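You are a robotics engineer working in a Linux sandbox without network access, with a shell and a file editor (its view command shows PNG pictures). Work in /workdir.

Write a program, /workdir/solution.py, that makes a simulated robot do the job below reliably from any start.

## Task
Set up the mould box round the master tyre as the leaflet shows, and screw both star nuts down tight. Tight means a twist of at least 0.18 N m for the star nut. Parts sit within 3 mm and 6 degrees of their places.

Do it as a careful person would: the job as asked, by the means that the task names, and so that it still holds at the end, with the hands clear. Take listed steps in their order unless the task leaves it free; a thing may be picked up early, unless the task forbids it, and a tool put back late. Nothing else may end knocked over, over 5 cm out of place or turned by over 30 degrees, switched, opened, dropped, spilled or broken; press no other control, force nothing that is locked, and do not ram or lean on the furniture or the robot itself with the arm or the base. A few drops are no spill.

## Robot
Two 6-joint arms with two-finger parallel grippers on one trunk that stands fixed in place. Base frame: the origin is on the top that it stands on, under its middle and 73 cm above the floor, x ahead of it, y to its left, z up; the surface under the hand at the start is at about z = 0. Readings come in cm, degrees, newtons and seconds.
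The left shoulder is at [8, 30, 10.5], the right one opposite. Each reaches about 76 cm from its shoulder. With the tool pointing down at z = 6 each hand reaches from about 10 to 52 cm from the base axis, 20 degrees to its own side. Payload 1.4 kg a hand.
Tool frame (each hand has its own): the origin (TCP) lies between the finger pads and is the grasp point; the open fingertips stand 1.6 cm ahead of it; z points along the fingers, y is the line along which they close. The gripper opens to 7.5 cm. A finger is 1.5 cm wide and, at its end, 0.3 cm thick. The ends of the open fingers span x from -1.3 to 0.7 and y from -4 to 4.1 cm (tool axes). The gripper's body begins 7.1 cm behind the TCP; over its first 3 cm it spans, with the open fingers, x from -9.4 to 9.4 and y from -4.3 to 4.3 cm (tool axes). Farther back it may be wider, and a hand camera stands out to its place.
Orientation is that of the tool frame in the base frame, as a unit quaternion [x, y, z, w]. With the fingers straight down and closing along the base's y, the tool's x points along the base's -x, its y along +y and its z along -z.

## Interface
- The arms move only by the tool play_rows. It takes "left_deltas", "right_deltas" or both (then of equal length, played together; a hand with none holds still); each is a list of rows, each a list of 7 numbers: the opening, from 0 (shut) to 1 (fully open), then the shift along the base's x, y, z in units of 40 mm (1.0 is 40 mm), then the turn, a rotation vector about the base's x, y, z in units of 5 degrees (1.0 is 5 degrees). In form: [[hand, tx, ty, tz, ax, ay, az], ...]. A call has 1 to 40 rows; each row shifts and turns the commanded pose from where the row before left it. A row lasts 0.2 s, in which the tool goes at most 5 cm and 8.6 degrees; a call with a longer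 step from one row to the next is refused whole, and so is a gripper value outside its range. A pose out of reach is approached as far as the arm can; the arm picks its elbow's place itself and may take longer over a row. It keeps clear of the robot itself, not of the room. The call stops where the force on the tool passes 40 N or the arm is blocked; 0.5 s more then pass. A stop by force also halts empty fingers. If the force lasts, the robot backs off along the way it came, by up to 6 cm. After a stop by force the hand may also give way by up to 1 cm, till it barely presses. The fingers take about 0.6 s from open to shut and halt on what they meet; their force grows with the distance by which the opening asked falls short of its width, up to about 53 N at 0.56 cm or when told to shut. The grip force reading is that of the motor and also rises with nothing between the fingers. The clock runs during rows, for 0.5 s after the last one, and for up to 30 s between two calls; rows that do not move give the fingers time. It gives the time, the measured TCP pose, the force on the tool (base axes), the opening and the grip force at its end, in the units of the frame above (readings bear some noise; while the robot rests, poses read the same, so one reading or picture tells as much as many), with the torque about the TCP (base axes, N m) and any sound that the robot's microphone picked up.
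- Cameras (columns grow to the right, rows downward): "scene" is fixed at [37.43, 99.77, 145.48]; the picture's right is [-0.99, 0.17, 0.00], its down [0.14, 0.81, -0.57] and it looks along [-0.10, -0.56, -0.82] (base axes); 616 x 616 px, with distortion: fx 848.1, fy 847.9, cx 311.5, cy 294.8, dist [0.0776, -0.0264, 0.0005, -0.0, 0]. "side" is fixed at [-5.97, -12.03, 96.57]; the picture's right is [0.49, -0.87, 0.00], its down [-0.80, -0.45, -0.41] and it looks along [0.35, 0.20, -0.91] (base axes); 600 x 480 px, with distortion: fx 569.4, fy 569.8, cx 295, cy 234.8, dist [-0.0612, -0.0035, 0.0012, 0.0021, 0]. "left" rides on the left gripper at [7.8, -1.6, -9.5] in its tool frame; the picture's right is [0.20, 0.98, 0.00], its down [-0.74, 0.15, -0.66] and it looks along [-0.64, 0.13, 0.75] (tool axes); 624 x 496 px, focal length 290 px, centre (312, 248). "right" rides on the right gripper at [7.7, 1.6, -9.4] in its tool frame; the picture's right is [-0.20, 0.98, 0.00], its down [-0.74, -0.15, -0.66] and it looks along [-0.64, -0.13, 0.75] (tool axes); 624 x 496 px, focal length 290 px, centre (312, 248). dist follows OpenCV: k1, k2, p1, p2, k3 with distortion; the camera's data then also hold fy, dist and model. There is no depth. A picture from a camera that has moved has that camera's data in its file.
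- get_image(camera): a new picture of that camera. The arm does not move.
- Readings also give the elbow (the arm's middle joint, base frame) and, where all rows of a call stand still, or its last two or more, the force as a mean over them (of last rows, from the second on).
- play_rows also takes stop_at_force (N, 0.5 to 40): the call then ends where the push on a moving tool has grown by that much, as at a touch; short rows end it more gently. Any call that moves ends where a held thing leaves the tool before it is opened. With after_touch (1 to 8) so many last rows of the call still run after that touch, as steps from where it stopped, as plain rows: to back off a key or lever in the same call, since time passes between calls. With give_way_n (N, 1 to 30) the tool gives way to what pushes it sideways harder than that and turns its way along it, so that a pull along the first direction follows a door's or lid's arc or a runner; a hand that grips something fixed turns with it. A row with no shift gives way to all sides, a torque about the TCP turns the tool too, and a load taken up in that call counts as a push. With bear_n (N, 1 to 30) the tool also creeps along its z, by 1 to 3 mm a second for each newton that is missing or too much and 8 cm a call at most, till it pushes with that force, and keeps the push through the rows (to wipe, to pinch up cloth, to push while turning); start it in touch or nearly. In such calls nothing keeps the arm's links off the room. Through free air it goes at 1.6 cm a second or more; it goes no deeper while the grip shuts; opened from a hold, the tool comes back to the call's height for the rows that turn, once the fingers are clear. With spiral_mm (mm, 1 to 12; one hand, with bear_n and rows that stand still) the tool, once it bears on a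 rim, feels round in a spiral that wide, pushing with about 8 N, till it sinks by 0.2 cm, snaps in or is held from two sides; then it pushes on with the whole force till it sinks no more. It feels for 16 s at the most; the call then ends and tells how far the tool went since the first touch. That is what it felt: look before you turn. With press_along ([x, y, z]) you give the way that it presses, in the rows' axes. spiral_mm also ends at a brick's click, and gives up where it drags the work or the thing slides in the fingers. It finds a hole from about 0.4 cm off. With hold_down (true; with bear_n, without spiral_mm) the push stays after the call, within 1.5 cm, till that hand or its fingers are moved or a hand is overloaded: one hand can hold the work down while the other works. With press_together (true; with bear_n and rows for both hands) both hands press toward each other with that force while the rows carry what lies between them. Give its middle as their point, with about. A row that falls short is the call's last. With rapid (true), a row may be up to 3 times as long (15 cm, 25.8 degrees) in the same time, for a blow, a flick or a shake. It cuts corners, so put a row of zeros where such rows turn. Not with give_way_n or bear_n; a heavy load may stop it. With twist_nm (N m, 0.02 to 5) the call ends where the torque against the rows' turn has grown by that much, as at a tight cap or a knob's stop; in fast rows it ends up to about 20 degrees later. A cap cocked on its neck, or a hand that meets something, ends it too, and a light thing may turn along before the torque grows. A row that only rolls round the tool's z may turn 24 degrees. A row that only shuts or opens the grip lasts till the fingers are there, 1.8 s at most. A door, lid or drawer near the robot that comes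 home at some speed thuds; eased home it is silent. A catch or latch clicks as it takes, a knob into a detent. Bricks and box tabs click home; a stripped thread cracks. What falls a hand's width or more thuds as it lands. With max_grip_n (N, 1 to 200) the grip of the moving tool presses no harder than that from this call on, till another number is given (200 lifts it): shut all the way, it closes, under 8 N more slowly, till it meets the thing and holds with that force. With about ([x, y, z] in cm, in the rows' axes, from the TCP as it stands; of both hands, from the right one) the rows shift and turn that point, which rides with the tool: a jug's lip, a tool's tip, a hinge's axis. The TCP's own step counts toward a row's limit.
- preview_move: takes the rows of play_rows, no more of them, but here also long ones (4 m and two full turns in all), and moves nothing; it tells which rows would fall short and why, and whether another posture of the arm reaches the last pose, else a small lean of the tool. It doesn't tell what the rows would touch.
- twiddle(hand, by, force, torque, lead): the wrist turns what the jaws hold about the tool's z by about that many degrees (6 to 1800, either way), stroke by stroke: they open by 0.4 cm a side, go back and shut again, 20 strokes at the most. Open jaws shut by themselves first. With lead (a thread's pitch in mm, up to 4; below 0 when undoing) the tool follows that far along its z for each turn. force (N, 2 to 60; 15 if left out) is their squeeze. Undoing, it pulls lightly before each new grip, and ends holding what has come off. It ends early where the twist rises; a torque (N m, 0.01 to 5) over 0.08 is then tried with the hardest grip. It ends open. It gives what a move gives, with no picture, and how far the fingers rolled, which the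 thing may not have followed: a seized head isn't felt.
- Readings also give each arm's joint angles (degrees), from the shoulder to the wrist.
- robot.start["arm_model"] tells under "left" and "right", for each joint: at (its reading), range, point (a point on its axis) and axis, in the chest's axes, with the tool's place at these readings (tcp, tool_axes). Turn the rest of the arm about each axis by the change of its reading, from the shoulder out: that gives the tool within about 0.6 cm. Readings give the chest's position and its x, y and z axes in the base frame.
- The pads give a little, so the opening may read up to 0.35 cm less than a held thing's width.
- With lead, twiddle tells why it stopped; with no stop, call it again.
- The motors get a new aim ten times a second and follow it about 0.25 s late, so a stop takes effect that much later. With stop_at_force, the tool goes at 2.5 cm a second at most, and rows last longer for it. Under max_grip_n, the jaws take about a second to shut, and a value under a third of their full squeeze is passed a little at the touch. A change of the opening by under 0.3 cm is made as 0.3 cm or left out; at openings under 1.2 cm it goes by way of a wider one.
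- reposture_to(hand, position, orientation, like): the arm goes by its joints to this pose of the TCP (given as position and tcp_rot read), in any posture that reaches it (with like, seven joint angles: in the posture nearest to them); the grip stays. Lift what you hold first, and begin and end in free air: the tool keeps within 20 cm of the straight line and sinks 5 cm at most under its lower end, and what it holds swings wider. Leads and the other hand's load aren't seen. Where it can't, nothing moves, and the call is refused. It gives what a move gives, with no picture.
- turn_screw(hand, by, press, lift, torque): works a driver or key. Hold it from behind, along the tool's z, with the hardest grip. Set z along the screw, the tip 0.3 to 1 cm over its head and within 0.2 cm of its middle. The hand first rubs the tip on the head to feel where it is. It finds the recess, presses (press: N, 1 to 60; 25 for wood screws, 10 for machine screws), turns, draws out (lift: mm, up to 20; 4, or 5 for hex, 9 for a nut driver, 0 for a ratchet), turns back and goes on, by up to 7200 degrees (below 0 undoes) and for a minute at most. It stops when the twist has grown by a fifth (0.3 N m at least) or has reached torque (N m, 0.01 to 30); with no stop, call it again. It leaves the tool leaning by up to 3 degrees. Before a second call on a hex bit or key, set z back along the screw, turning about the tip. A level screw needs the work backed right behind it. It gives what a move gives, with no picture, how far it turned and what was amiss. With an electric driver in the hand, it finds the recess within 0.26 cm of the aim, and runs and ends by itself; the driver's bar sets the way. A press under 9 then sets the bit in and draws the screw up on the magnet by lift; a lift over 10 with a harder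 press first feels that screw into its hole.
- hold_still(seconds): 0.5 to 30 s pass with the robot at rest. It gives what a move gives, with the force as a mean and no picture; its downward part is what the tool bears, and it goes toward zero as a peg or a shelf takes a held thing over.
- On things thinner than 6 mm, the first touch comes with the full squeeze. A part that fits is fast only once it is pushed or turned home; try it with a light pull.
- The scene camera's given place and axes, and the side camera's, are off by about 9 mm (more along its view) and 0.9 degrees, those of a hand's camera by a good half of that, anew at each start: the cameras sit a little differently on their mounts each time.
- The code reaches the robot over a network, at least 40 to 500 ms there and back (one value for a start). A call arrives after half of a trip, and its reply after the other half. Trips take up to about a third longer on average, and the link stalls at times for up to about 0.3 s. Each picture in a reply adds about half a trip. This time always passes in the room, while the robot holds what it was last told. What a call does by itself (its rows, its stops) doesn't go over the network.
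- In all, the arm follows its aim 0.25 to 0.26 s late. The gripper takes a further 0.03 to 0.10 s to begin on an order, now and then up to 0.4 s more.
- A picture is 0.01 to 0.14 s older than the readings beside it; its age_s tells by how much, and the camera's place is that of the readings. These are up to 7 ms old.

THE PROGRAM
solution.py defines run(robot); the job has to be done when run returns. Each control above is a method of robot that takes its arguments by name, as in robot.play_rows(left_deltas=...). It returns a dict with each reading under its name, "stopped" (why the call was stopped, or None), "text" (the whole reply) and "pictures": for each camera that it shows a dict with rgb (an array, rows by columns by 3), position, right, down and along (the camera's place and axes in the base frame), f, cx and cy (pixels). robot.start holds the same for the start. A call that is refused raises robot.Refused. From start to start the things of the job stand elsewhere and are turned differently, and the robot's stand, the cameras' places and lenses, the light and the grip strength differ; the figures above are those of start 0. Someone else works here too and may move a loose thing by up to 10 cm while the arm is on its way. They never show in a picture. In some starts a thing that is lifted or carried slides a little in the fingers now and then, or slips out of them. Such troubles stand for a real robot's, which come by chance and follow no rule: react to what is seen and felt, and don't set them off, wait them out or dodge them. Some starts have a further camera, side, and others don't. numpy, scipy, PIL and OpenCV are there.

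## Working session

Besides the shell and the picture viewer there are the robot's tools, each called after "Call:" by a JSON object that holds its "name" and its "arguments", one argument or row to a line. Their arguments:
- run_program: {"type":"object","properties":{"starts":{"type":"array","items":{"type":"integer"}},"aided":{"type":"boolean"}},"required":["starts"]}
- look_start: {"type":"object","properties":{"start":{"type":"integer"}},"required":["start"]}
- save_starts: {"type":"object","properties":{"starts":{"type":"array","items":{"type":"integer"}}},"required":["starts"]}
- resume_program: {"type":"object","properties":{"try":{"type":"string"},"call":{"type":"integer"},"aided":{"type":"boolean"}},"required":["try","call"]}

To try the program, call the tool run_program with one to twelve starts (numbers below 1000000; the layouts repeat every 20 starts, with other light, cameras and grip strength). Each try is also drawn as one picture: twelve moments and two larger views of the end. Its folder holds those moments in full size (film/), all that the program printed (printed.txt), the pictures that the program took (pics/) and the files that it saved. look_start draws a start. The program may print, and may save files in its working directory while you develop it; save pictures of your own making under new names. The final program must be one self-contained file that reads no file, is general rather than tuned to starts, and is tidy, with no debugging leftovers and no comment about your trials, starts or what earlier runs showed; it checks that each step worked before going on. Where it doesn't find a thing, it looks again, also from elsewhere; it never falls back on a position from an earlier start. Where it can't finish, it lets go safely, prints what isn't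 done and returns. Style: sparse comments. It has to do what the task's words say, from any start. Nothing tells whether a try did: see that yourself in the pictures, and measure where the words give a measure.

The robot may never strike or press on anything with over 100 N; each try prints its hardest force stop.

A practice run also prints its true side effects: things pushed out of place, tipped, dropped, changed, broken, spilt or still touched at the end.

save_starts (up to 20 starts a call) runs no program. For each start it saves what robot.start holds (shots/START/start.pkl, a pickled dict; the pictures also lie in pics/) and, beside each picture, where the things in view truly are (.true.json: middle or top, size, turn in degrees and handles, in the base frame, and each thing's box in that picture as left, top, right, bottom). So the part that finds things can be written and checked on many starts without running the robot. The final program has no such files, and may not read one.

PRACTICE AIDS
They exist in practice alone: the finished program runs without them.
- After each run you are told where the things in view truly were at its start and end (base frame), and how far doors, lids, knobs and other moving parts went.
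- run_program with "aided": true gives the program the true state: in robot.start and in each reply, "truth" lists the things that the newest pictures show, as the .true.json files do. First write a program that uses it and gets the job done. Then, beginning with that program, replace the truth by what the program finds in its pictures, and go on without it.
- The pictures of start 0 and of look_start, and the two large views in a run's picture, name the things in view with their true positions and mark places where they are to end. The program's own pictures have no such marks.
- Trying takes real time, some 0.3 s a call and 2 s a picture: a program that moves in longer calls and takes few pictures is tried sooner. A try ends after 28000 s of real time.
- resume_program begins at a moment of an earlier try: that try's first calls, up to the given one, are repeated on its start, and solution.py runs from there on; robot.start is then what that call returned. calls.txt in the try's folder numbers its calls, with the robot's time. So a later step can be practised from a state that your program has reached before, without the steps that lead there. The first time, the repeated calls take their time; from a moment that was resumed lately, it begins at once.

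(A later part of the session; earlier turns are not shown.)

```bash
cd /workdir; ls; wc -l src/* dev/*.py; cat src/10_geo.py src/20_shapes.py src/25_models.py
```

```text
dev
old
pics
runs
shots
solution.py
src
start0
summ.py
tmp
   136 src/10_geo.py
   114 src/20_shapes.py
   107 src/25_models.py
   197 src/30_vision.py
   210 src/35_parts.py
   243 src/40_arm.py
   114 src/50_plan.py
   176 src/60_bench.py
   305 src/70_job.py
    28 dev/a1.py
    26 dev/a2.py
    71 dev/a3.py
    21 dev/a4.py
    37 dev/a5.py
    38 dev/a6.py
    27 dev/base0.py
    14 dev/c1.py
    33 dev/c2.py
    23 dev/d1.py
    18 dev/d2.py
    24 dev/e1.py
    10 dev/e2.py
    19 dev/e3.py
     8 dev/e4.py
    52 dev/ed.py
    33 dev/f1.py
    61 dev/f2.py
   120 dev/h.py
    53 dev/kin.py
    31 dev/kin0.py
    21 dev/lib.py
    16 dev/mont.py
    25 dev/p1.py
    43 dev/pf.py
    26 dev/pf2.py
    19 dev/pf3.py
    89 dev/trace_.py
    11 dev/v.py
  2599 total
"""Builds the mould box round the master tyre and screws both star nuts down.

Lengths are in cm. Poses are 4 x 4 matrices in the board's frame: its origin lies on the
table under the middle of the base plate, and y runs along the plate toward the long walls.
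The hand cameras find that frame in every picture, which also calibrates the arms.
"""
import collections
import functools
import itertools

import cv2
import numpy as np
from scipy.spatial import ConvexHull
from scipy.spatial.transform import Rotation


class Trouble(Exception):
    """A step did not work."""


# ---------------------------------------------------------------- poses

def frame(rot=np.eye(3), at=(0, 0, 0)):
    pose = np.eye(4)
    pose[:3, :3], pose[:3, 3] = rot, at
    return pose


def shift(x=0.0, y=0.0, z=0.0):
    return frame(at=(x, y, z))


def turn(axis, degrees):
    i, j = {'x': (1, 2), 'y': (2, 0), 'z': (0, 1)}[axis]
    c, s = np.cos(np.radians(degrees)), np.sin(np.radians(degrees))
    pose = np.eye(4)
    pose[i, i], pose[i, j], pose[j, i], pose[j, j] = c, -s, s, c
    return pose


def inv(pose):
    return frame(pose[:3, :3].T, -pose[:3, :3].T @ pose[:3, 3])


def nudge(step):
    """The pose for a shift (cm) and a rotation vector (degrees)."""
    return frame(cv2.Rodrigues(np.radians(np.asarray(step[3:], float)))[0], step[:3])


def offset(pose):
    return np.r_[pose[:3, 3], Rotation.from_matrix(pose[:3, :3]).as_rotvec(degrees=True)]


def apart(a, b):
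    """Distance and angle between two poses."""
    step = offset(inv(a) @ b)
    return np.linalg.norm(step[:3]), np.linalg.norm(step[3:])


def blend(a, b, share):
    return a @ nudge(offset(inv(a) @ b) * share)


def carry(pose, points):
    return np.asarray(points) @ pose[:3, :3].T + pose[:3, 3]


def carry_all(poses, points):
    return points @ poses[..., :3, :3].swapaxes(-1, -2) + poses[..., None, :3, 3]


def about(point, move):
    return shift(*point) @ move @ shift(*-np.asarray(point))


def swing(a, b):
    """The least turn that takes one direction to another."""
    axis = np.cross(a, b)
    return nudge(np.r_[0, 0, 0, unit(axis) * np.degrees(np.arctan2(np.linalg.norm(axis), np.dot(a, b)))])


def unit(v):
    return v / (np.linalg.norm(v, axis=-1, keepdims=True) + 1e-12)


def spread(*sigmas):
    return np.diag(np.square(np.array(sigmas, float)))


STILL, DOWN, UP = np.eye(4), turn('y', 180), np.array([0.0, 0, 1])


def pointing(yaw, lean):
    """Fingers down, turned by yaw and leaning away from the hand's camera."""
    return turn('z', yaw) @ turn('y', -lean) @ DOWN


# ---------------------------------------------------------------- kinematics

JOINT_LOW = np.array([-148.0, -88, 20, -88, 2, -118])
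JOINT_HIGH = np.array([173.0, 118, 175, 88, 178, 118])
UPPER_ARM, FOREARM, WRIST, HAND = 26.4, (24.5, 0, 6.0), 7.4, (-4.4, 0, -16.63)


def links(side, q):
    """Frames of shoulder, elbow, wrist, hand joint and tool; side is 1 (left) or -1."""
    shoulder = shift(6, 30 * side, 10.5) @ turn('z', -side * q[0]) @ shift(2) @ turn('y', q[1])
    elbow = shoulder @ shift(z=UPPER_ARM) @ turn('y', q[2] - 90)
    wrist = elbow @ shift(*FOREARM) @ turn('y', q[3] - 90)
    hand = wrist @ shift(z=-WRIST) @ turn('x', side * (q[4] - 90))
    return shoulder, elbow, wrist, hand, hand @ turn('z', side * q[5]) @ shift(*HAND) @ DOWN


def solve_joints(side, tool):
    """Joint angles for a pose or a stack of poses; NaN where out of reach."""
    rot = tool[..., :3, :3] @ DOWN[:3, :3]
    x, y, z = np.moveaxis(tool[..., :3, 3] - rot @ HAND - (6, 30 * side, 10.5), -1, 0)
    heading = np.arctan2(y, x)
    cos, sin = np.cos(heading)[..., None], np.sin(heading)[..., None]
    forward, across = cos * rot[..., 0, :] + sin * rot[..., 1, :], cos * rot[..., 1, :] - sin * rot[..., 0, :]
    pitch = np.arctan2(forward[..., 2], rot[..., 2, 2])
    ahead, up = np.hypot(x, y) - 2 + WRIST * np.sin(pitch), z + WRIST * np.cos(pitch)
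    a, b, c = UPPER_ARM, np.linalg.norm(FOREARM), np.hypot(ahead, up)
    with np.errstate(invalid='ignore', divide='ignore'):
        shoulder = np.arctan2(ahead, up) - np.arccos((a * a + c * c - b * b) / (2 * a * c))
        elbow = np.pi - np.arccos((a * a + b * b - c * c) / (2 * a * b)) + np.arctan2(FOREARM[2], FOREARM[0])
    sway, roll = np.arcsin(np.clip(-across[..., 2], -1, 1)), np.arctan2(across[..., 0], across[..., 1])
    joints = -side * heading, shoulder, elbow, pitch - shoulder - elbow + np.pi, np.pi / 2 + side * sway, side * roll
    return np.degrees(np.stack(joints, -1))


def joint_room(joints):
    """Degrees to the nearest joint limit."""
    return np.nan_to_num(np.minimum(joints - JOINT_LOW, JOINT_HIGH - joints).min(-1), nan=-90.0)


# ---------------------------------------------------------------- shapes

def box(half_x, half_y, low, high, x=0.0, y=0.0):
    return np.array(list(itertools.product((x - half_x, x + half_x), (y - half_y, y + half_y), (low, high))))


def ring(radius, z, x=0.0, y=0.0, count=24):
    a = 2 * np.pi * np.arange(count) / count
    radius = radius * 2 / (1 + np.cos(np.pi / count))
    return np.c_[x + radius * np.cos(a), y + radius * np.sin(a), np.full(count, z)]


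def rod(radius, low, high, x=0.0, y=0.0, count=24):
    return np.r_[ring(radius, low, x, y, count), ring(radius, high, x, y, count)]


def along(a, b, step):
    count = max(1, round(np.linalg.norm(b - a) / step))
    return np.c_[a + np.outer((np.arange(count) + 0.5) / count, b - a), np.tile(unit(b - a), (count, 1))]


PLAIN, TONED, RULED = 0, 1, 2


def outline(corners, step, kind=PLAIN, facing=1):
    """Marks round a level polygon: point, direction, surface normal, outward direction, kind."""
    marks = np.vstack([along(a, b, step) for a, b in zip(corners, np.roll(corners, -1, 0))])
    normal = np.tile((0.0, 0, facing), (len(marks), 1))
    return np.c_[marks, normal, np.cross(marks[:, 3:], (0, 0, 1)), np.full(len(marks), kind)]


def oblong(half_x, half_y, z, x=0.0, y=0.0):
    return box(half_x, half_y, z, z, x, y)[[0, 4, 6, 2]]


class Shape:
    """Convex blocks with marks on their faces.

    The edges of the drawn blocks are looked for in pictures, the solid ones only hide and
    obstruct. tone is the change of colour on crossing the outline inward.
    """

    def __init__(self, drawn=(), solid=(), marks=(), tone=None, step=0.2, grain=0.6, sunk=0.02, rims=TONED, sharp=0.5):
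        hulls = [ConvexHull(block) for block in (*drawn, *solid)]
        faces = [np.unique(hull.equations.round(5), axis=0) for hull in hulls]
        self.blocks = [hull.points[hull.vertices] for hull in hulls]
        self.planes = np.vstack(faces)
        self.starts = np.cumsum([0] + [len(f) for f in faces[:-1]])
        self.marks, self.sunk = np.vstack([np.zeros((0, 13)), *marks]), sunk
        self.tone = None if tone is None else unit(np.array(tone, np.float32))
        self.rims, self.sharp = PLAIN if tone is None else rims, sharp
        edges = np.vstack([np.zeros((0, 12)), *(self._edges(hull, step) for hull in hulls[:len(drawn)])])
        wedge = 0.01 * unit(edges[:, 6:9] - edges[:, 9:12])
        bare = np.minimum(self.depth(edges[:, :3] + wedge), self.depth(edges[:, :3] - wedge)) > 1e-5
        self.edges = edges[bare]
        points = np.vstack([*self.blocks, *(self._edges(hull, grain)[:, :3] for hull in hulls)])
        self.points = points[np.unique(np.round(points * 3 / grain), axis=0, return_index=True)[1]]
        self.corners = points[ConvexHull(np.vstack(self.blocks)).vertices]
        self.middle = (points.min(0) + points.max(0)) / 2
        self.radius = np.linalg.norm(points - self.middle, axis=1).max()

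    @staticmethod
    def _edges(hull, step):
        rows, normals = [], hull.equations[:, :3]
        for i, corners in enumerate(hull.simplices):
            for k, j in enumerate(hull.neighbors[i]):
                if j > i and normals[i] @ normals[j] < 0.9999:
                    line = along(*hull.points[np.delete(corners, k)], step)
                    rows.append(np.c_[line, np.tile(np.r_[normals[i], normals[j]], (len(line), 1))])
        return np.vstack(rows)

    def depth(self, points):
        """How far points lie outside, at the least; below zero inside."""
        heights = points @ self.planes[:, :3].T + self.planes[:, 3]
        return np.maximum.reduceat(heights, self.starts, axis=1).min(1, initial=np.inf)

    def first_hit(self, eye, points, pad=0.0):
        """Where the rays from the eye meet the shape, as a share of the way to the points."""
        slope = (points - eye) @ self.planes[:, :3].T
        with np.errstate(divide='ignore', invalid='ignore'):
            share = (pad - self.planes[:, 3] - self.planes[:, :3] @ eye) / slope
        enter = np.maximum.reduceat(np.where(slope < 0, share, -np.inf), self.starts, axis=1)
        leave = np.minimum.reduceat(np.where(slope >= 0, share, np.inf), self.starts, axis=1)
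        return np.where((enter < leave) & (enter > 0), enter, np.inf).min(1, initial=np.inf)

    def seen_from(self, eye):
        """Visible edges as rows of point, direction, outward direction and kind."""
        point, first, second = self.edges[:, :3], self.edges[:, 6:9], self.edges[:, 9:12]
        sight = unit(eye - point)
        a, b = (first * sight).sum(1), (second * sight).sum(1)
        rim = (a > 0) != (b > 0)
        crease = (np.minimum(a, b) > 0.12) & ((first * second).sum(1) < self.sharp)
        edges = np.c_[self.edges[:, :6], unit(first + second), rim * self.rims][rim | crease]
        marks = self.marks[(unit(eye - self.marks[:, :3]) * self.marks[:, 6:9]).sum(1) > 0.2]
        hit = self.first_hit(eye, edges[:, :3] + 0.04 * edges[:, 6:9])
        edges[hit < np.inf, 9] = PLAIN
        clear = self.first_hit(eye, marks[:, :3] + self.sunk * marks[:, 6:9]) > 0.998
        return np.r_[edges[hit > 0.998], np.delete(marks[clear], (6, 7, 8), 1)]


def gap(these, those, enough=4.0):
    """The least distance between two lists of (shape, pose), up to enough."""
    least = enough
    for (a, at_a), (b, at_b) in itertools.product(these, those):
        b_in_a = inv(at_a) @ at_b
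        if np.linalg.norm(carry(b_in_a, b.middle) - a.middle) < a.radius + b.radius + least:
            for one, other, move in ((a, b, b_in_a), (b, a, inv(b_in_a))):
                points = carry(move, other.points)
                near = np.linalg.norm(points - one.middle, axis=1) < one.radius + max(least, 0)
                if near.any():
                    least = min(least, one.depth(points[near]).min())
    return least


# ---------------------------------------------------------------- the things of the job

MAT_TOP, PLATE_TOP, STUD_TOP, STUD_Y = 0.9, 2.7, 8.8, 7.2
GROOVE_X, GROOVE_Y, GROOVE_FLOOR = 3.7, 5.3, 1.9
RACK_X, RACK_TOP, RACK_SLOTS, LONG_RACK_Y, SHORT_RACK_Y = 5.8, 2.65, (2.55, 9.05), 22.0, -30.5
WALL_HEIGHT = 4.8
COLLAR_TOP, PIN_TOP, REST_TOP, BAR_THICK = 3.2, 4.55, 1.77, 0.71


def make_board():
    lines = [np.r_[x, y, MAT_TOP, direction, 0, 0, 1, 0, 0, 0, RULED]
             for i in range(-7, 8) for j in range(-18, 19)
             for x, y, direction in ((2 * i, 2 * j + 1, (0, 1, 0)), (2 * i + 1, 2 * j, (1, 0, 0)))]
    racks = [(5.27, 7.01, RACK_X, LONG_RACK_Y), (5.27, 4.3, RACK_X, SHORT_RACK_Y)]
    return Shape(
        drawn=[rod(0.29, PLATE_TOP, STUD_TOP - 0.1, y=y, count=12) for y in (STUD_Y, -STUD_Y)],
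        solid=[box(5.8, 8.8, MAT_TOP, PLATE_TOP), rod(0.39, PLATE_TOP, PIN_TOP, count=8),
               rod(0.8, PLATE_TOP, COLLAR_TOP, count=8),
               *(box(a, b, MAT_TOP, RACK_TOP, x, y) for a, b, x, y in racks),
               *(box(0.4, 1.7, MAT_TOP, REST_TOP, x, -18.5) for x in (0.53, 9.53))],
        marks=[outline(oblong(5.81, 8.81, PLATE_TOP), 0.35, TONED),
               outline(oblong(GROOVE_X + 0.335, GROOVE_Y + 0.335, PLATE_TOP), 0.45),
               outline(oblong(GROOVE_X - 0.335, GROOVE_Y - 0.335, PLATE_TOP), 0.45),
               *(outline(oblong(a, b, RACK_TOP, x, y), 0.6) for a, b, x, y in racks),
               outline(oblong(16, 38, MAT_TOP), 1.5), lines],
        tone=(0.8, 0.5, 0.3), step=0.4, rims=PLAIN)


def make_nut(core=1.15, lobe=0.335, reach=1.01, hub=0.71, waist=-0.3, bore=0.31):
    lobes = [rod(lobe, waist, 0.8, x, y, 12) for y, x, _ in unit(ring(1, 0, count=6)) * reach]
    return Shape(drawn=[rod(core, waist, 0.8), *lobes], solid=[rod(hub, -0.8, waist, count=12)],
                 marks=[outline(ring(bore, 0.8, count=16), 1), outline(ring(bore, -0.8, count=12), 1, facing=-1),
                        outline(ring(hub, -0.8), 1, facing=-1)],
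                 tone=(-0.4, -0.75, -0.5), step=0.15)


def make_tyre(radius=2.295, inner=1.335, hub=0.455, bore=0.41):
    return Shape(drawn=[rod(radius, -0.85, 0.85, count=48)],
                 marks=[outline(ring(r, z * up, count=n), 1, facing=up) for up in (1, -1)
                        for r, z, n in ((inner, 0.85, 32), (bore, hub, 16))],
                 tone=(-0.3, -0.75, -0.6), step=0.3, sunk=0.45)


def make_bar(thick=BAR_THICK, foot=0.85, neck=1.53, under=2.28, rim=1.7, top=2.38, bore=0.36, lip=1.46):
    funnel = [np.r_[ring(foot, thick, count=32), ring(neck, under, count=32)], rod(rim, under, top, count=32)]
    return Shape(drawn=[box(8.4, 1.9, 0, thick), *funnel],
                 marks=[*(outline(ring(bore, thick, x, count=16), 1) for x in (STUD_Y, -STUD_Y)),
                        outline(ring(lip, top), 1)],
                 tone=(-0.75, -0.3, 0.55), step=0.3)


# Cuts through a finger: height, span along x and thickness.
FINGER_TIP = [(1.612, -0.502, 0.543, 0.258), (0.923, -1.162, 0.614, 0.335), (-0.338, -2.166, 0.584, 0.58),
              (-1.139, -2.666, 0.604, 0.716)]
FINGER_FACE = [(-3.4, -3.367, 0.6, 1.668)]
FINGER_ROOT = [(-3.2, -5.1, 0.65, 1.65), (-4.7, -7.5, 1.0, 2.4), (-5.3, -9.4, 1.2, 2.6), (-6.9, -9.4, 1.2, 2.7)]


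def finger_blocks(side, sections, gape=0.0):
    cuts = [box((front - back) / 2, thick / 2, z, z, (front + back) / 2, side * (thick + gape) / 2)
            for z, back, front, thick in sections]
    return [np.r_[a, b] for a, b in zip(cuts, cuts[1:])]


def make_jaws(width):
    blocks = [block for side in (1, -1) for block in finger_blocks(side, FINGER_TIP + FINGER_FACE, width)]
    jaws = Shape(drawn=blocks, tone=(-1, -1, -1), step=0.12)
    jaws.edges = jaws.edges[(jaws.edges[:, 0] > -2.9) & (jaws.edges[:, 2] > -3.3)]
    return jaws


def make_palm(side):
    boom = np.r_[box(0.6, 0.6, -13, -11.5, -2), box(0.6, 0.6, -12, -10.6, 8, -1.6 * side)]
    return Shape(solid=[box(5.1, 4.4, -9, -6.3, -4.5), rod(3.0, -19, -9, -4.4, count=8),
                        box(1.5, 2.0, -11.2, -9, -8), boom, box(1.5, 1.5, -12.4, -9.55, 8.7, -1.7 * side)], grain=1.5)


def make_wall(half, tone=None, thick=0.3, height=2.4, inset=0.1, drop=0.1):
    block = np.r_[box(half, thick, drop - height, height - drop), box(half - inset, thick - inset, -height, height)]
    return Shape(drawn=[block], tone=tone, step=0.15, grain=0.4, sharp=0.8)


def make_leaflet(depth=19.3, height=26.5, half=21.0):
    return Shape(drawn=[np.r_[box(depth / 2, half, 0, 0, depth / 2), box(0.1, half, height, height, depth)]],
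                 tone=(0.7, 0.4, 0.6), step=0.8, grain=2.0)


BOARD, NUT, TYRE, BAR, LEAFLET = make_board(), make_nut(), make_tyre(), make_bar(), make_leaflet()
LONG_WALL, SHORT_WALL = make_wall(5.6), make_wall(3.35, (0.4, -0.4, -0.8))
GROUND = Shape(solid=[box(16, 38, -1, MAT_TOP), box(70, 90, -5, 0)], grain=3.0)
SUPPLIES = Shape(solid=[box(10, 20, 0, 17, 33, y) for y in (57, -57)], grain=3.0)
MOUNTS = Shape(solid=[rod(5.5, 0, 17, 6, y, 8) for y in (30, -30)] + [rod(6, 0, 60, count=8)], grain=3.0)
UPPER_LINK, LOWER_LINK = Shape(solid=[rod(3.8, 0, 29, count=8)], grain=3.0), Shape(solid=[box(15, 3.5, -2, 9, 12)], grain=3.0)
FINGERS = {side: Shape(solid=finger_blocks(side, FINGER_TIP + FINGER_ROOT), grain=0.4) for side in (1, -1)}
PALMS = {side: make_palm(side) for side in (1, -1)}


def gripper(side, tool, width):
    return [(FINGERS[s], tool @ shift(y=s * width / 2)) for s in (1, -1)] + [(PALMS[side], tool)]




def ground_under(points):
    return MAT_TOP * (abs(points[..., :2]) < (16, 38)).all(-1)
```

```bash
cd /workdir; cat src/30_vision.py src/35_parts.py
```

```text
# ---------------------------------------------------------------- seeing

class Shot:
    """A picture, the camera's pose and the parts of the robot that block the view."""

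    def __init__(self, picture, camera, blockers):
        self.rgb = np.asarray(picture['rgb'])
        self.focal, self.centre = picture['f'], np.array([picture['cx'], picture['cy']]) - 0.5
        self.size = np.array(self.rgb.shape[1::-1])
        self.camera, self.blockers, self.located, self.mat = camera, blockers, False, None
        level = np.median(self.rgb[:self.size[1] // 2, :, 1]) + 5
        self.image = cv2.GaussianBlur(self.rgb.astype(np.float32) * np.float32(100 / level), (0, 0), 0.7)

    def project(self, points):
        local = carry(inv(self.camera), points)
        return local[..., :2] / np.maximum(local[..., 2:], 0.3) * self.focal + self.centre

    def meet(self, pixel, height):
        """Where the ray through a pixel comes down to a height."""
        ray = self.camera[:3, :3] @ np.r_[(pixel - self.centre) / self.focal, 1]
        return self.camera[:3, 3] + ray * (height - self.camera[2, 3]) / ray[2] if ray[2] < -0.2 else None

    def inside(self, pixels, border=3):
        return ((pixels > border) & (pixels < self.size - 1 - border)).all(-1)

    def sample(self, pixels, image=None):
        pixels = pixels.astype(np.float32)
        return cv2.remap(self.image if image is None else image, pixels[..., 0], pixels[..., 1],
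                         cv2.INTER_LINEAR, borderMode=cv2.BORDER_REPLICATE)

    def unhidden(self, points, things, pad=0.08):
        clear, eye = np.ones(len(points), bool), self.camera[:3, 3]
        for shape, pose in things:
            back = inv(pose)
            start, ends = carry(back, eye), carry(back, points)
            rays = unit(ends - start)
            aside = np.linalg.norm(np.cross(rays, shape.middle - start), axis=1)
            near = clear & (aside < shape.radius + pad)
            if near.any():
                clear[near] = shape.first_hit(start, ends[near] - 2.5 * pad * rays[near], pad) > 1
        return clear

    def mat_colour(self, things):
        points = np.array([(x, y, MAT_TOP + 0.05) for x in range(-15, 16, 2) for y in range(-37, 38, 2)])
        points = points[self.inside(self.project(points))]
        points = points[self.unhidden(points, [*things, *self.blockers], 0.4)]
        return np.median(self.sample(self.project(points)[None], self.rgb)[0], 0) if len(points) > 25 else None

    def hues(self):
        """Red, blue and brightness against the mat's colour."""
        ratio = np.log((cv2.GaussianBlur(self.rgb.astype(np.float32), (0, 0), 0.8) + 2) / (self.mat + 2))
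        return ratio[..., 0] - ratio[..., 1], ratio[..., 2] - ratio[..., 1], ratio.mean(2)

    def cover(self, things, grow=3):
        """The pixels that the things take up."""
        mask = np.zeros(self.rgb.shape[:2], np.uint8)
        for shape, pose in things:
            for block in shape.blocks:
                points = carry(pose, block)
                if carry(inv(self.camera), points)[:, 2].max() > 1:
                    pixels = np.clip(self.project(points), -30000, 30000).round().astype(np.int32)
                    cv2.fillConvexPoly(mask, cv2.convexHull(pixels), 1)
        return cv2.dilate(mask, np.ones((2 * grow + 1,) * 2, np.uint8)) > 0

    def edges(self, shape, pose, things):
        """The edges of the shape that show in this picture, in its own frame."""
        edges = shape.seen_from(carry(inv(pose), self.camera[:3, 3]))
        edges = edges[self.inside(self.project(carry(pose, edges[:, :3])))]
        return edges[self.unhidden(carry(pose, edges[:, :3]), [*things, *self.blockers])]

    def normals(self, edges, pose):
        points = carry(pose, edges[:, :3])
        pixels = self.project(points)
        run = unit(self.project(points + 0.01 * edges[:, 3:6] @ pose[:3, :3].T) - pixels)
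        normal = run[:, ::-1] * (1, -1)
        outward = self.project(points + 0.01 * edges[:, 6:9] @ pose[:3, :3].T) - pixels
        return pixels, normal * np.where((outward * normal).sum(1) < 0, -1, 1)[:, None]

    def match(self, edges, pose, tone, reach):
        """Searches across each edge; gives the pixel found, the normal and whether there was one."""
        pixels, normal = self.normals(edges, pose)
        steps = np.arange(-reach - 2.5, reach + 2.6, 0.5)
        lines = pixels[:, None] + steps[:, None] * normal[:, None]
        run = (normal[:, ::-1] * (1, -1))[:, None]
        colour = sum(self.sample(lines + k * run) for k in (-1.2, 0, 1.2)) / 3
        change = colour[:, 3:-5] - colour[:, 5:-3]
        strength = np.linalg.norm(change, axis=2)
        least = np.full(len(edges), 4.0)
        if tone is not None:
            strength[(edges[:, 9:] == TONED) & (change @ tone < 0.15 * strength)] = 0
        ruled = edges[:, 9] == RULED
        if ruled.any():
            grey = sum(self.sample(lines[ruled] + k * run[ruled]) for k in np.arange(-6, 6.1, 1.2)).mean(2) / 11
            strength[ruled] = (grey[:, 4:-4] - np.maximum(grey[:, 8:], grey[:, :-8])) * (np.ptp(grey, axis=1) < 18)[:, None]
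            least[ruled] = 0.9 if reach < 5 else np.inf
        a, b, c, steps = strength[:, :-2], strength[:, 1:-1], strength[:, 2:], steps[5:-5]
        merit = ((b > a) & (b >= c)) * np.sqrt(np.maximum(b, 0)) * np.exp(-0.6 * (steps / reach) ** 2)
        best = np.arange(len(edges)), merit.argmax(1)
        across = steps[best[1]] + 0.25 * (a[best] - c[best]) / np.minimum(a[best] - 2 * b[best] + c[best], -1e-6)
        return pixels + across[:, None] * normal, normal, (merit[best] > 0) & (b[best] > least)


class Fit:
    """Fits a shape's pose to pictures. Its doubt (6 x 6) is about the guess, in the pivot's axes."""

    def __init__(self, shape, guess, pivot, doubt, shots, things=()):
        self.shape, self.pivot, self.doubt, self.shots, self.things = shape, pivot, doubt, shots, things
        self.anchor = inv(pivot) @ guess

    def pose_at(self, step):
        return self.pivot @ nudge(step) @ self.anchor

    def scatter(self, count, blur, keep=4):
        """Tries many poses within the doubt and gives the steps whose outline suits best."""
        shot, random = self.shots[0], np.random.default_rng(len(self.shots[0].rgb) + count)
        guess = self.pose_at(np.zeros(6))
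        edges = self.shape.seen_from(carry(inv(guess), shot.camera[:3, 3]))
        toned = self.shape.tone is not None
        edges = edges[edges[:, 9] == (TONED if toned else PLAIN)]
        edges = edges[::max(1, len(edges) // 80)]
        if len(edges) < 10:
            return []
        points = carry(self.anchor, edges[:, :3])
        ahead = points + 0.02 * edges[:, 3:6] @ self.anchor[:3, :3].T
        pixels, normal = shot.normals(edges, guess)
        run = shot.project(carry(self.pivot, ahead)) - pixels
        sense = np.sign((run[:, ::-1] * (1, -1) * normal).sum(1))
        grey = shot.image @ (self.shape.tone if toned else np.float32((0.3, 0.5, 0.8)))
        free = ~shot.cover(shot.blockers)
        free[[0, -1]], free[:, [0, -1]] = False, False
        slopes = np.dstack([cv2.Sobel(grey, cv2.CV_32F, *d) * free for d in ((1, 0), (0, 1))]) / 8
        root = np.linalg.cholesky(self.doubt)
        draws, scale = random.standard_normal((count, 6)), 0.3 * (300 / count) ** 0.2
        for width in (blur, blur * 0.7, blur * 0.5, blur * 0.3):
            field = cv2.GaussianBlur(slopes, (0, 0), width) * free[..., None] * np.float32(2.5 * width)
            steps, merit = draws @ root.T, []
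            for some in np.array_split(steps, len(steps) // 2000 + 1):
                rots = Rotation.from_rotvec(some[:, 3:], degrees=True).as_matrix().transpose(0, 2, 1)
                here, there = (shot.project(carry(self.pivot, p @ rots + some[:, None, :3])) for p in (points, ahead))
                slope = (shot.sample(here, field) * unit(there - here)[..., ::-1] * (-1, 1)).sum(2) * sense
                merit.append(((slope if toned else abs(slope)) / (abs(slope) + 35)).mean(1))
            order = np.argsort(0.002 * np.square(draws).sum(1) - np.concatenate(merit))
            draws = np.repeat(draws[order[:30]], 25, 0)
            draws, scale = draws + scale * random.standard_normal(draws.shape), scale * 0.55
        chosen, outlines = [], []
        for step in steps[order[:300]]:
            pixels = shot.project(carry(self.pivot @ nudge(step), points))
            if len(chosen) < keep and all(abs(pixels - other).mean() > blur / 2 for other in outlines):
                chosen.append(step)
                outlines.append(pixels)
        return chosen

    def refine(self, step, reaches):
        """Gives the step, its doubt, the share of the outline that was found and how much was."""
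        stiffness = np.linalg.inv(self.doubt)
        share, found, total = 0.0, 0, stiffness
        for turn_no, reach in enumerate(reaches):
            pose = self.pose_at(step)
            if turn_no % 2 == 0:
                visible = [(shot, shot.edges(self.shape, pose, self.things)) for shot in self.shots]
            matches = [(shot, edges, *shot.match(edges, pose, self.shape.tone, reach))
                       for shot, edges in visible if len(edges)]
            if not matches:
                break
            good = np.concatenate([match[4] for match in matches])
            kinds = np.concatenate([match[1][:, 9] for match in matches])
            for scale in (reach / 2, reach / 3, reach / 4):
                slope, miss = (np.concatenate(part) for part in zip(*(self._misses(step, *m[:4]) for m in matches)))
                weight = good / (1 + (miss / scale) ** 2) ** 2 / (0.4 + scale) ** 2
                total = stiffness + slope.T @ (slope * weight[:, None])
                step = step - np.linalg.solve(total, stiffness @ step + slope.T @ (weight * miss))
            hits = good & (abs(miss) < 1.0)
            judged = kinds == (PLAIN if self.shape.tone is None else TONED)
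            share, found = hits[judged].sum() / (judged.sum() + 3), int(hits.sum())
        return step, np.linalg.inv(total), share, found

    def _misses(self, step, shot, edges, pixels, normal):
        arms = carry(self.anchor, edges[:, :3]) @ nudge(step)[:3, :3].T
        view = inv(shot.camera) @ self.pivot
        local = carry(view, arms + step[:3])
        flat = local[:, :2] / local[:, 2:]
        pull = np.c_[normal, -(normal * flat).sum(1)] * shot.focal / local[:, 2:] @ view[:3, :3]
        miss = ((flat * shot.focal + shot.centre - pixels) * normal).sum(1)
        return np.c_[pull, np.radians(np.cross(arms, pull))], miss

    def solve(self, count=0, blur=4.0, reaches=(5, 3.5, 2.5, 2, 1.5)):
        """With a count, that many poses are tried first."""
        starts = [np.zeros(6)] + (self.scatter(count, blur) if count else [])
        results = [self.refine(start, reaches) for start in starts]
        strain = [result[0] @ np.linalg.solve(self.doubt, result[0]) for result in results]
        best = np.argmax([result[3] * np.exp(-s / 200) for result, s in zip(results, strain)])
        self.step, self.left, self.share, self.found = results[best]
        self.pose, self.strain = self.pose_at(self.step), strain[best]
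        return self




# ---------------------------------------------------------------- kinds of parts

Grasp = collections.namedtuple('Grasp', 'pose width cost')
# twins: turns that leave the shape as it is; rests: ways in which it lies; area: its range in a picture, in cm2
Kind = collections.namedtuple('Kind', 'name shape grasps twins rests colour area')
ON_SIDE, ON_END = turn('x', 90), turn('y', 90)
HALF_TURNS = [STILL, turn('z', 180), turn('x', 180), DOWN]


def pinches(spots, leans, width, axes=STILL, reach=0.56, floor=-np.inf):
    """Grasps along the y of axes. The fingers reach past spots of x, z and cost, but not below the floor."""
    grasps = []
    for (x, z, cost), lean in itertools.product(spots, leans):
        pose = shift(x, 0, z) @ pointing(0, lean) @ shift(z=reach - FINGER_TIP[0][0])
        lowest = carry(pose, FINGERS[1].corners)[:, 2].min()
        grasps.append(Grasp(axes @ shift(z=max(0, floor - lowest)) @ pose, width, cost))
    return grasps


def wall_grasps(half):
    faces = [(x, WALL_HEIGHT / 2 - depth, abs(x) / 2 + 1.5 * (1.4 - depth))
             for x in (0, 0.8, -0.8, 1.4, -1.4, half - 1.3, 1.3 - half) for depth in (1.4, 1.0, 0.65)]
    rims = [(x, 0, 1 + abs(x) / 4) for x in (0, half / 2, -half / 2, half - 1.2, 1.2 - half)]
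    return pinches(faces, range(-60, 61, 10), 0.6) + pinches(rims, range(-40, 41, 10), 4.8, ON_SIDE, floor=-0.22)


def nut_grasps():
    return [grasp for width, axes, cost in ((2.42, turn('z', 90), 0), (2.69, STILL, 1.5))
            for reach in (0.56, 0.15)
            for grasp in pinches([(0, 0.22, cost + 2 * (0.56 - reach))], range(-180, 180, 10), width, axes, reach)]


def bar_grasps():
    spots = [(x, 0.6, abs(x) / 2) for x in (0, 1.5, -1.5, 3, -3, 6, -6)]
    return pinches(spots, range(-30, 51, 10), 3.8, floor=0.1)


# Colours are given as red, blue and brightness against the mat's, on a logarithmic scale.

def is_dark(red, blue, bright):
    return (red > 0.07) & (red - blue > 0.1) & (red - blue < 0.5) & (bright < 0.05) | (bright < -1.3) & (abs(red - blue) < 0.6)


def is_cream(red, blue, bright):
    return (red > 0.1) & (red - blue > 0.27) & (red - blue < 0.58) & (bright > -0.25)


def is_orange(red, blue, bright):
    return (red - blue > 1.15) & (bright > -1.3)


def is_blue(red, blue, bright):
    return (blue - red > 0.35) & (bright > -1.6)


def is_brass(red, blue, bright):
    return (red - blue > 0.55) & (bright > -1.0)


TYRES = Kind('tyre', TYRE, pinches([(0, 0, 0)], range(-90, 91, 10), 4.6),
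             [turn('z', a) @ flip for a in range(0, 360, 20) for flip in (STILL, DOWN)], [STILL, ON_END], is_dark, (6, 30))
LONGS = Kind('long wall', LONG_WALL, wall_grasps(5.6), HALF_TURNS, [STILL, ON_SIDE, ON_END], is_cream, (7, 75))
SHORTS = Kind('short wall', SHORT_WALL, wall_grasps(3.35), HALF_TURNS, [STILL, ON_SIDE, ON_END], is_orange, (3, 45))
BARS = Kind('bar', BAR, bar_grasps(), HALF_TURNS[:2], [STILL, DOWN, ON_SIDE], is_blue, (8, 100))
NUTS = Kind('nut', NUT, nut_grasps(), [turn('z', a) for a in range(0, 360, 60)], [STILL, DOWN, ON_END], is_dark, (1.5, 9))


class Part:
    """A loose part. Its pose is None while it is lost, and in_hand is its pose in the tool that holds it."""

    def __init__(self, kind, pose=None):
        self.kind, self.shape, self.pose = kind, kind.shape, pose
        self.in_hand, self.last_seen, self.failures = None, None, []

    def lose(self):
        self.last_seen = self.last_seen if self.pose is None else self.pose[:3, 3]
        self.pose, self.in_hand = None, None


class Seat:
    """A place for a part. On its way in, the part meets guides at the heights of the gates.

    It may be let go with one of the tilts, and then tips into place.
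    """

    def __init__(self, kind, pose, gates=(), turns=(0,), tilts=()):
        self.kind, self.pose, self.gates, self.part = kind, pose, gates, None
        resting = np.array([pose @ turn('z', angle) @ twin for angle in turns for twin in kind.twins])
        self.variants, self.resting = np.vstack([resting @ turn('y', tilt) for tilt in (0, *tilts)]), len(resting)
        lowest = carry_all(self.variants, kind.shape.corners)[..., 2].min(1)
        self.variants[self.resting:, 2, 3] += lowest[0] - lowest[self.resting:]

    def miss(self, pose):
        """Distance and angle by which a pose is off this seat."""
        if self.kind in (TYRES, NUTS):
            upright = max(twin[2, 2] * pose[:3, 2] @ self.pose[:3, 2] for twin in self.kind.twins)
            return apart(self.pose, pose)[0], np.degrees(np.arccos(min(upright, 1)))
        return min((apart(self.pose @ twin, pose) for twin in self.kind.twins), key=lambda miss: miss[1])


def levelled(kind, pose):
    """The nearest pose in which the part rests squarely on something."""
    ups = [pose[:3, :3] @ (rest @ twin)[2, :3] for rest in kind.rests for twin in kind.twins]
    pose = about(pose[:3, 3], swing(max(ups, key=lambda up: up[2]), UP)) @ pose
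    lowest = carry(pose, kind.shape.corners)[:, 2].min()
    rise = min((level - lowest for level in (ground_under(pose[:3, 3]), REST_TOP, RACK_TOP)), key=abs)
    return shift(z=rise if abs(rise) < 0.45 else 0) @ pose


def refit(shape, guesses, pivot, doubts, shots, things):
    """Fits within a tight doubt and within a loose one, which counts only where it is clearly better."""
    tight, loose = (Fit(shape, guess, pivot, spread(*doubt), shots, things).solve(count)
                    for guess, doubt, count in zip(guesses, doubts, (400, 3000)))
    return loose if loose.found > 1.12 * tight.found + 4 else tight


# ---------------------------------------------------------------- finding a part from its colour

Blob = collections.namedtuple('Blob', 'shot where reach weight')
COMPASS = unit(ring(1, 0, count=16))[:, :2]


def find_blobs(shot, kind, scenery, known):
    """Patches of the kind's colour and size that the known things don't account for."""
    mask = kind.colour(*shot.hues)
    hidden = shot.cover([*shot.blockers, *scenery, *known])
    on_board = shot.cover([(BOARD, STILL)])
    if kind.colour is is_dark:
        mask &= ~on_board | (shot.hues[2] < -0.55)
    width = int(np.clip((0.9 if kind.colour is is_dark else 0.4) * shot.focal / shot.camera[2, 3], 3, 15)) | 1
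    mask = (mask & ~hidden).astype(np.uint8)
    mask = cv2.morphologyEx(mask, cv2.MORPH_CLOSE, np.ones((3, 3), np.uint8))
    core = cv2.morphologyEx(mask, cv2.MORPH_OPEN, cv2.getStructuringElement(cv2.MORPH_ELLIPSE, (width, width)))
    count, labels = cv2.connectedComponents(mask & cv2.dilate(core, np.ones((3, 3), np.uint8)))
    hidden[:3], hidden[-3:], hidden[:, :3], hidden[:, -3:] = True, True, True, True
    blobs = []
    for label in range(1, count):
        pixels = np.argwhere(labels == label)[:, ::-1]
        where = shot.meet(pixels.mean(0), 1.6)
        if where is None or (abs(where[:2]) > (26, 56)).any():
            continue
        eye = carry(inv(shot.camera), where)
        area = len(pixels) * (eye[2] / shot.focal) ** 2 * unit(eye)[2]
        if kind.area[0] < area < kind.area[1]:
            extent = pixels @ COMPASS.T
            beyond = np.clip(pixels[extent.argmax(0)] + 4 * COMPASS, 0, shot.size - 1).round().astype(int)
            cut, near = (m[beyond[:, 1], beyond[:, 0]] for m in (hidden, on_board))
            blobs.append(Blob(shot, where, extent.max(0) + 0.3, np.where(cut, 0.03, np.where(near, 0.4, 1))))
    return blobs


def guess_poses(kind, blobs, count=150, keep=8):
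    """Poses in which the part would fill these blobs."""
    random, corners = np.random.default_rng(0), kind.shape.corners
    corners = corners[random.permutation(len(corners))[:110]]
    poses = np.array([turn('z', random.uniform(0, 360)) @ nudge(random.normal(0, (0, 0, 0, 14, 14, 0)))
                      @ kind.rests[i % len(kind.rests)] for i in range(count)])
    poses[:, :3, 3] = blobs[-1].where

    def misses(poses):
        points = carry_all(poses, corners)
        air = (points[..., 2] - ground_under(points)).min(1, keepdims=True)
        rows = [air * np.where(air > 0, 1.0, 6.0)]
        for blob in blobs:
            over = (blob.shot.project(points) @ COMPASS.T).max(1) - blob.reach
            rows.append(over * np.where(over > 0, blob.weight, 1) / np.sqrt(1 + abs(over) / 2))
        return np.hstack(rows)

    def jogged(poses, steps):
        poses = poses.copy()
        poses[:, :3, :3] = Rotation.from_rotvec(steps[:, 3:] / kind.shape.radius).as_matrix() @ poses[:, :3, :3]
        poses[:, :3, 3] += steps[:, :3]
        return poses

    for damping in np.geomspace(20, 2, 14):
        miss = misses(poses)
        slope = np.stack([misses(jogged(poses, np.tile(0.03 * e, (count, 1)))) - miss for e in np.eye(6)], 1) / 0.03
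        steps = np.linalg.solve(slope @ slope.swapaxes(1, 2) + damping * np.eye(6), -slope @ miss[..., None])
        poses = jogged(poses, np.clip(steps[..., 0], -1.5, 1.5))
    chosen = []
    for pose in poses[np.argsort(np.square(misses(poses)).sum(1))]:
        if len(chosen) < keep and all(apart(pose, other @ twin)[1] > 18 for other in chosen for twin in kind.twins):
            chosen.append(pose)
    return chosen


def hub_is_wrong(pose, shot):
    """Whether a nut shows brass where it should not, or none where it should."""
    facing = unit(shot.camera[:3, 3] - pose[:3, 3]) @ pose[:3, 2]
    end = ring(0.52, 0.8 if facing > 0 else -0.8, count=12)
    brass = shot.sample(shot.project(carry(pose, end))[None], is_brass(*shot.hues).astype(np.float32)).mean()
    return abs(facing) > 0.3 and (brass > 0.4) != (facing < 0)


def fit_blobs(kind, blobs, things):
    """The best fit of the part's edges among the poses that would fill the blobs."""
    shots, best, best_merit = [blob.shot for blob in blobs[::-1]], None, -1
    for guess in guess_poses(kind, blobs):
        for pose, doubt in ((levelled(kind, guess), (0.3, 0.3, 0.1, 0.5, 0.5, 10)), (guess, (0.3, 0.3, 0.3, 6, 6, 10))):
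            if apart(pose, guess)[1] < 25:
                fit = Fit(kind.shape, pose, shift(*pose[:3, 3]), spread(*doubt), shots, things).solve()
                merit = fit.found * (0.3 + fit.share) * (1 if pose is guess else 1.1)
                merit *= 0.5 if kind is NUTS and hub_is_wrong(fit.pose, shots[0]) else 1
                if merit > best_merit:
                    best, best_merit = fit, merit
    return best
```

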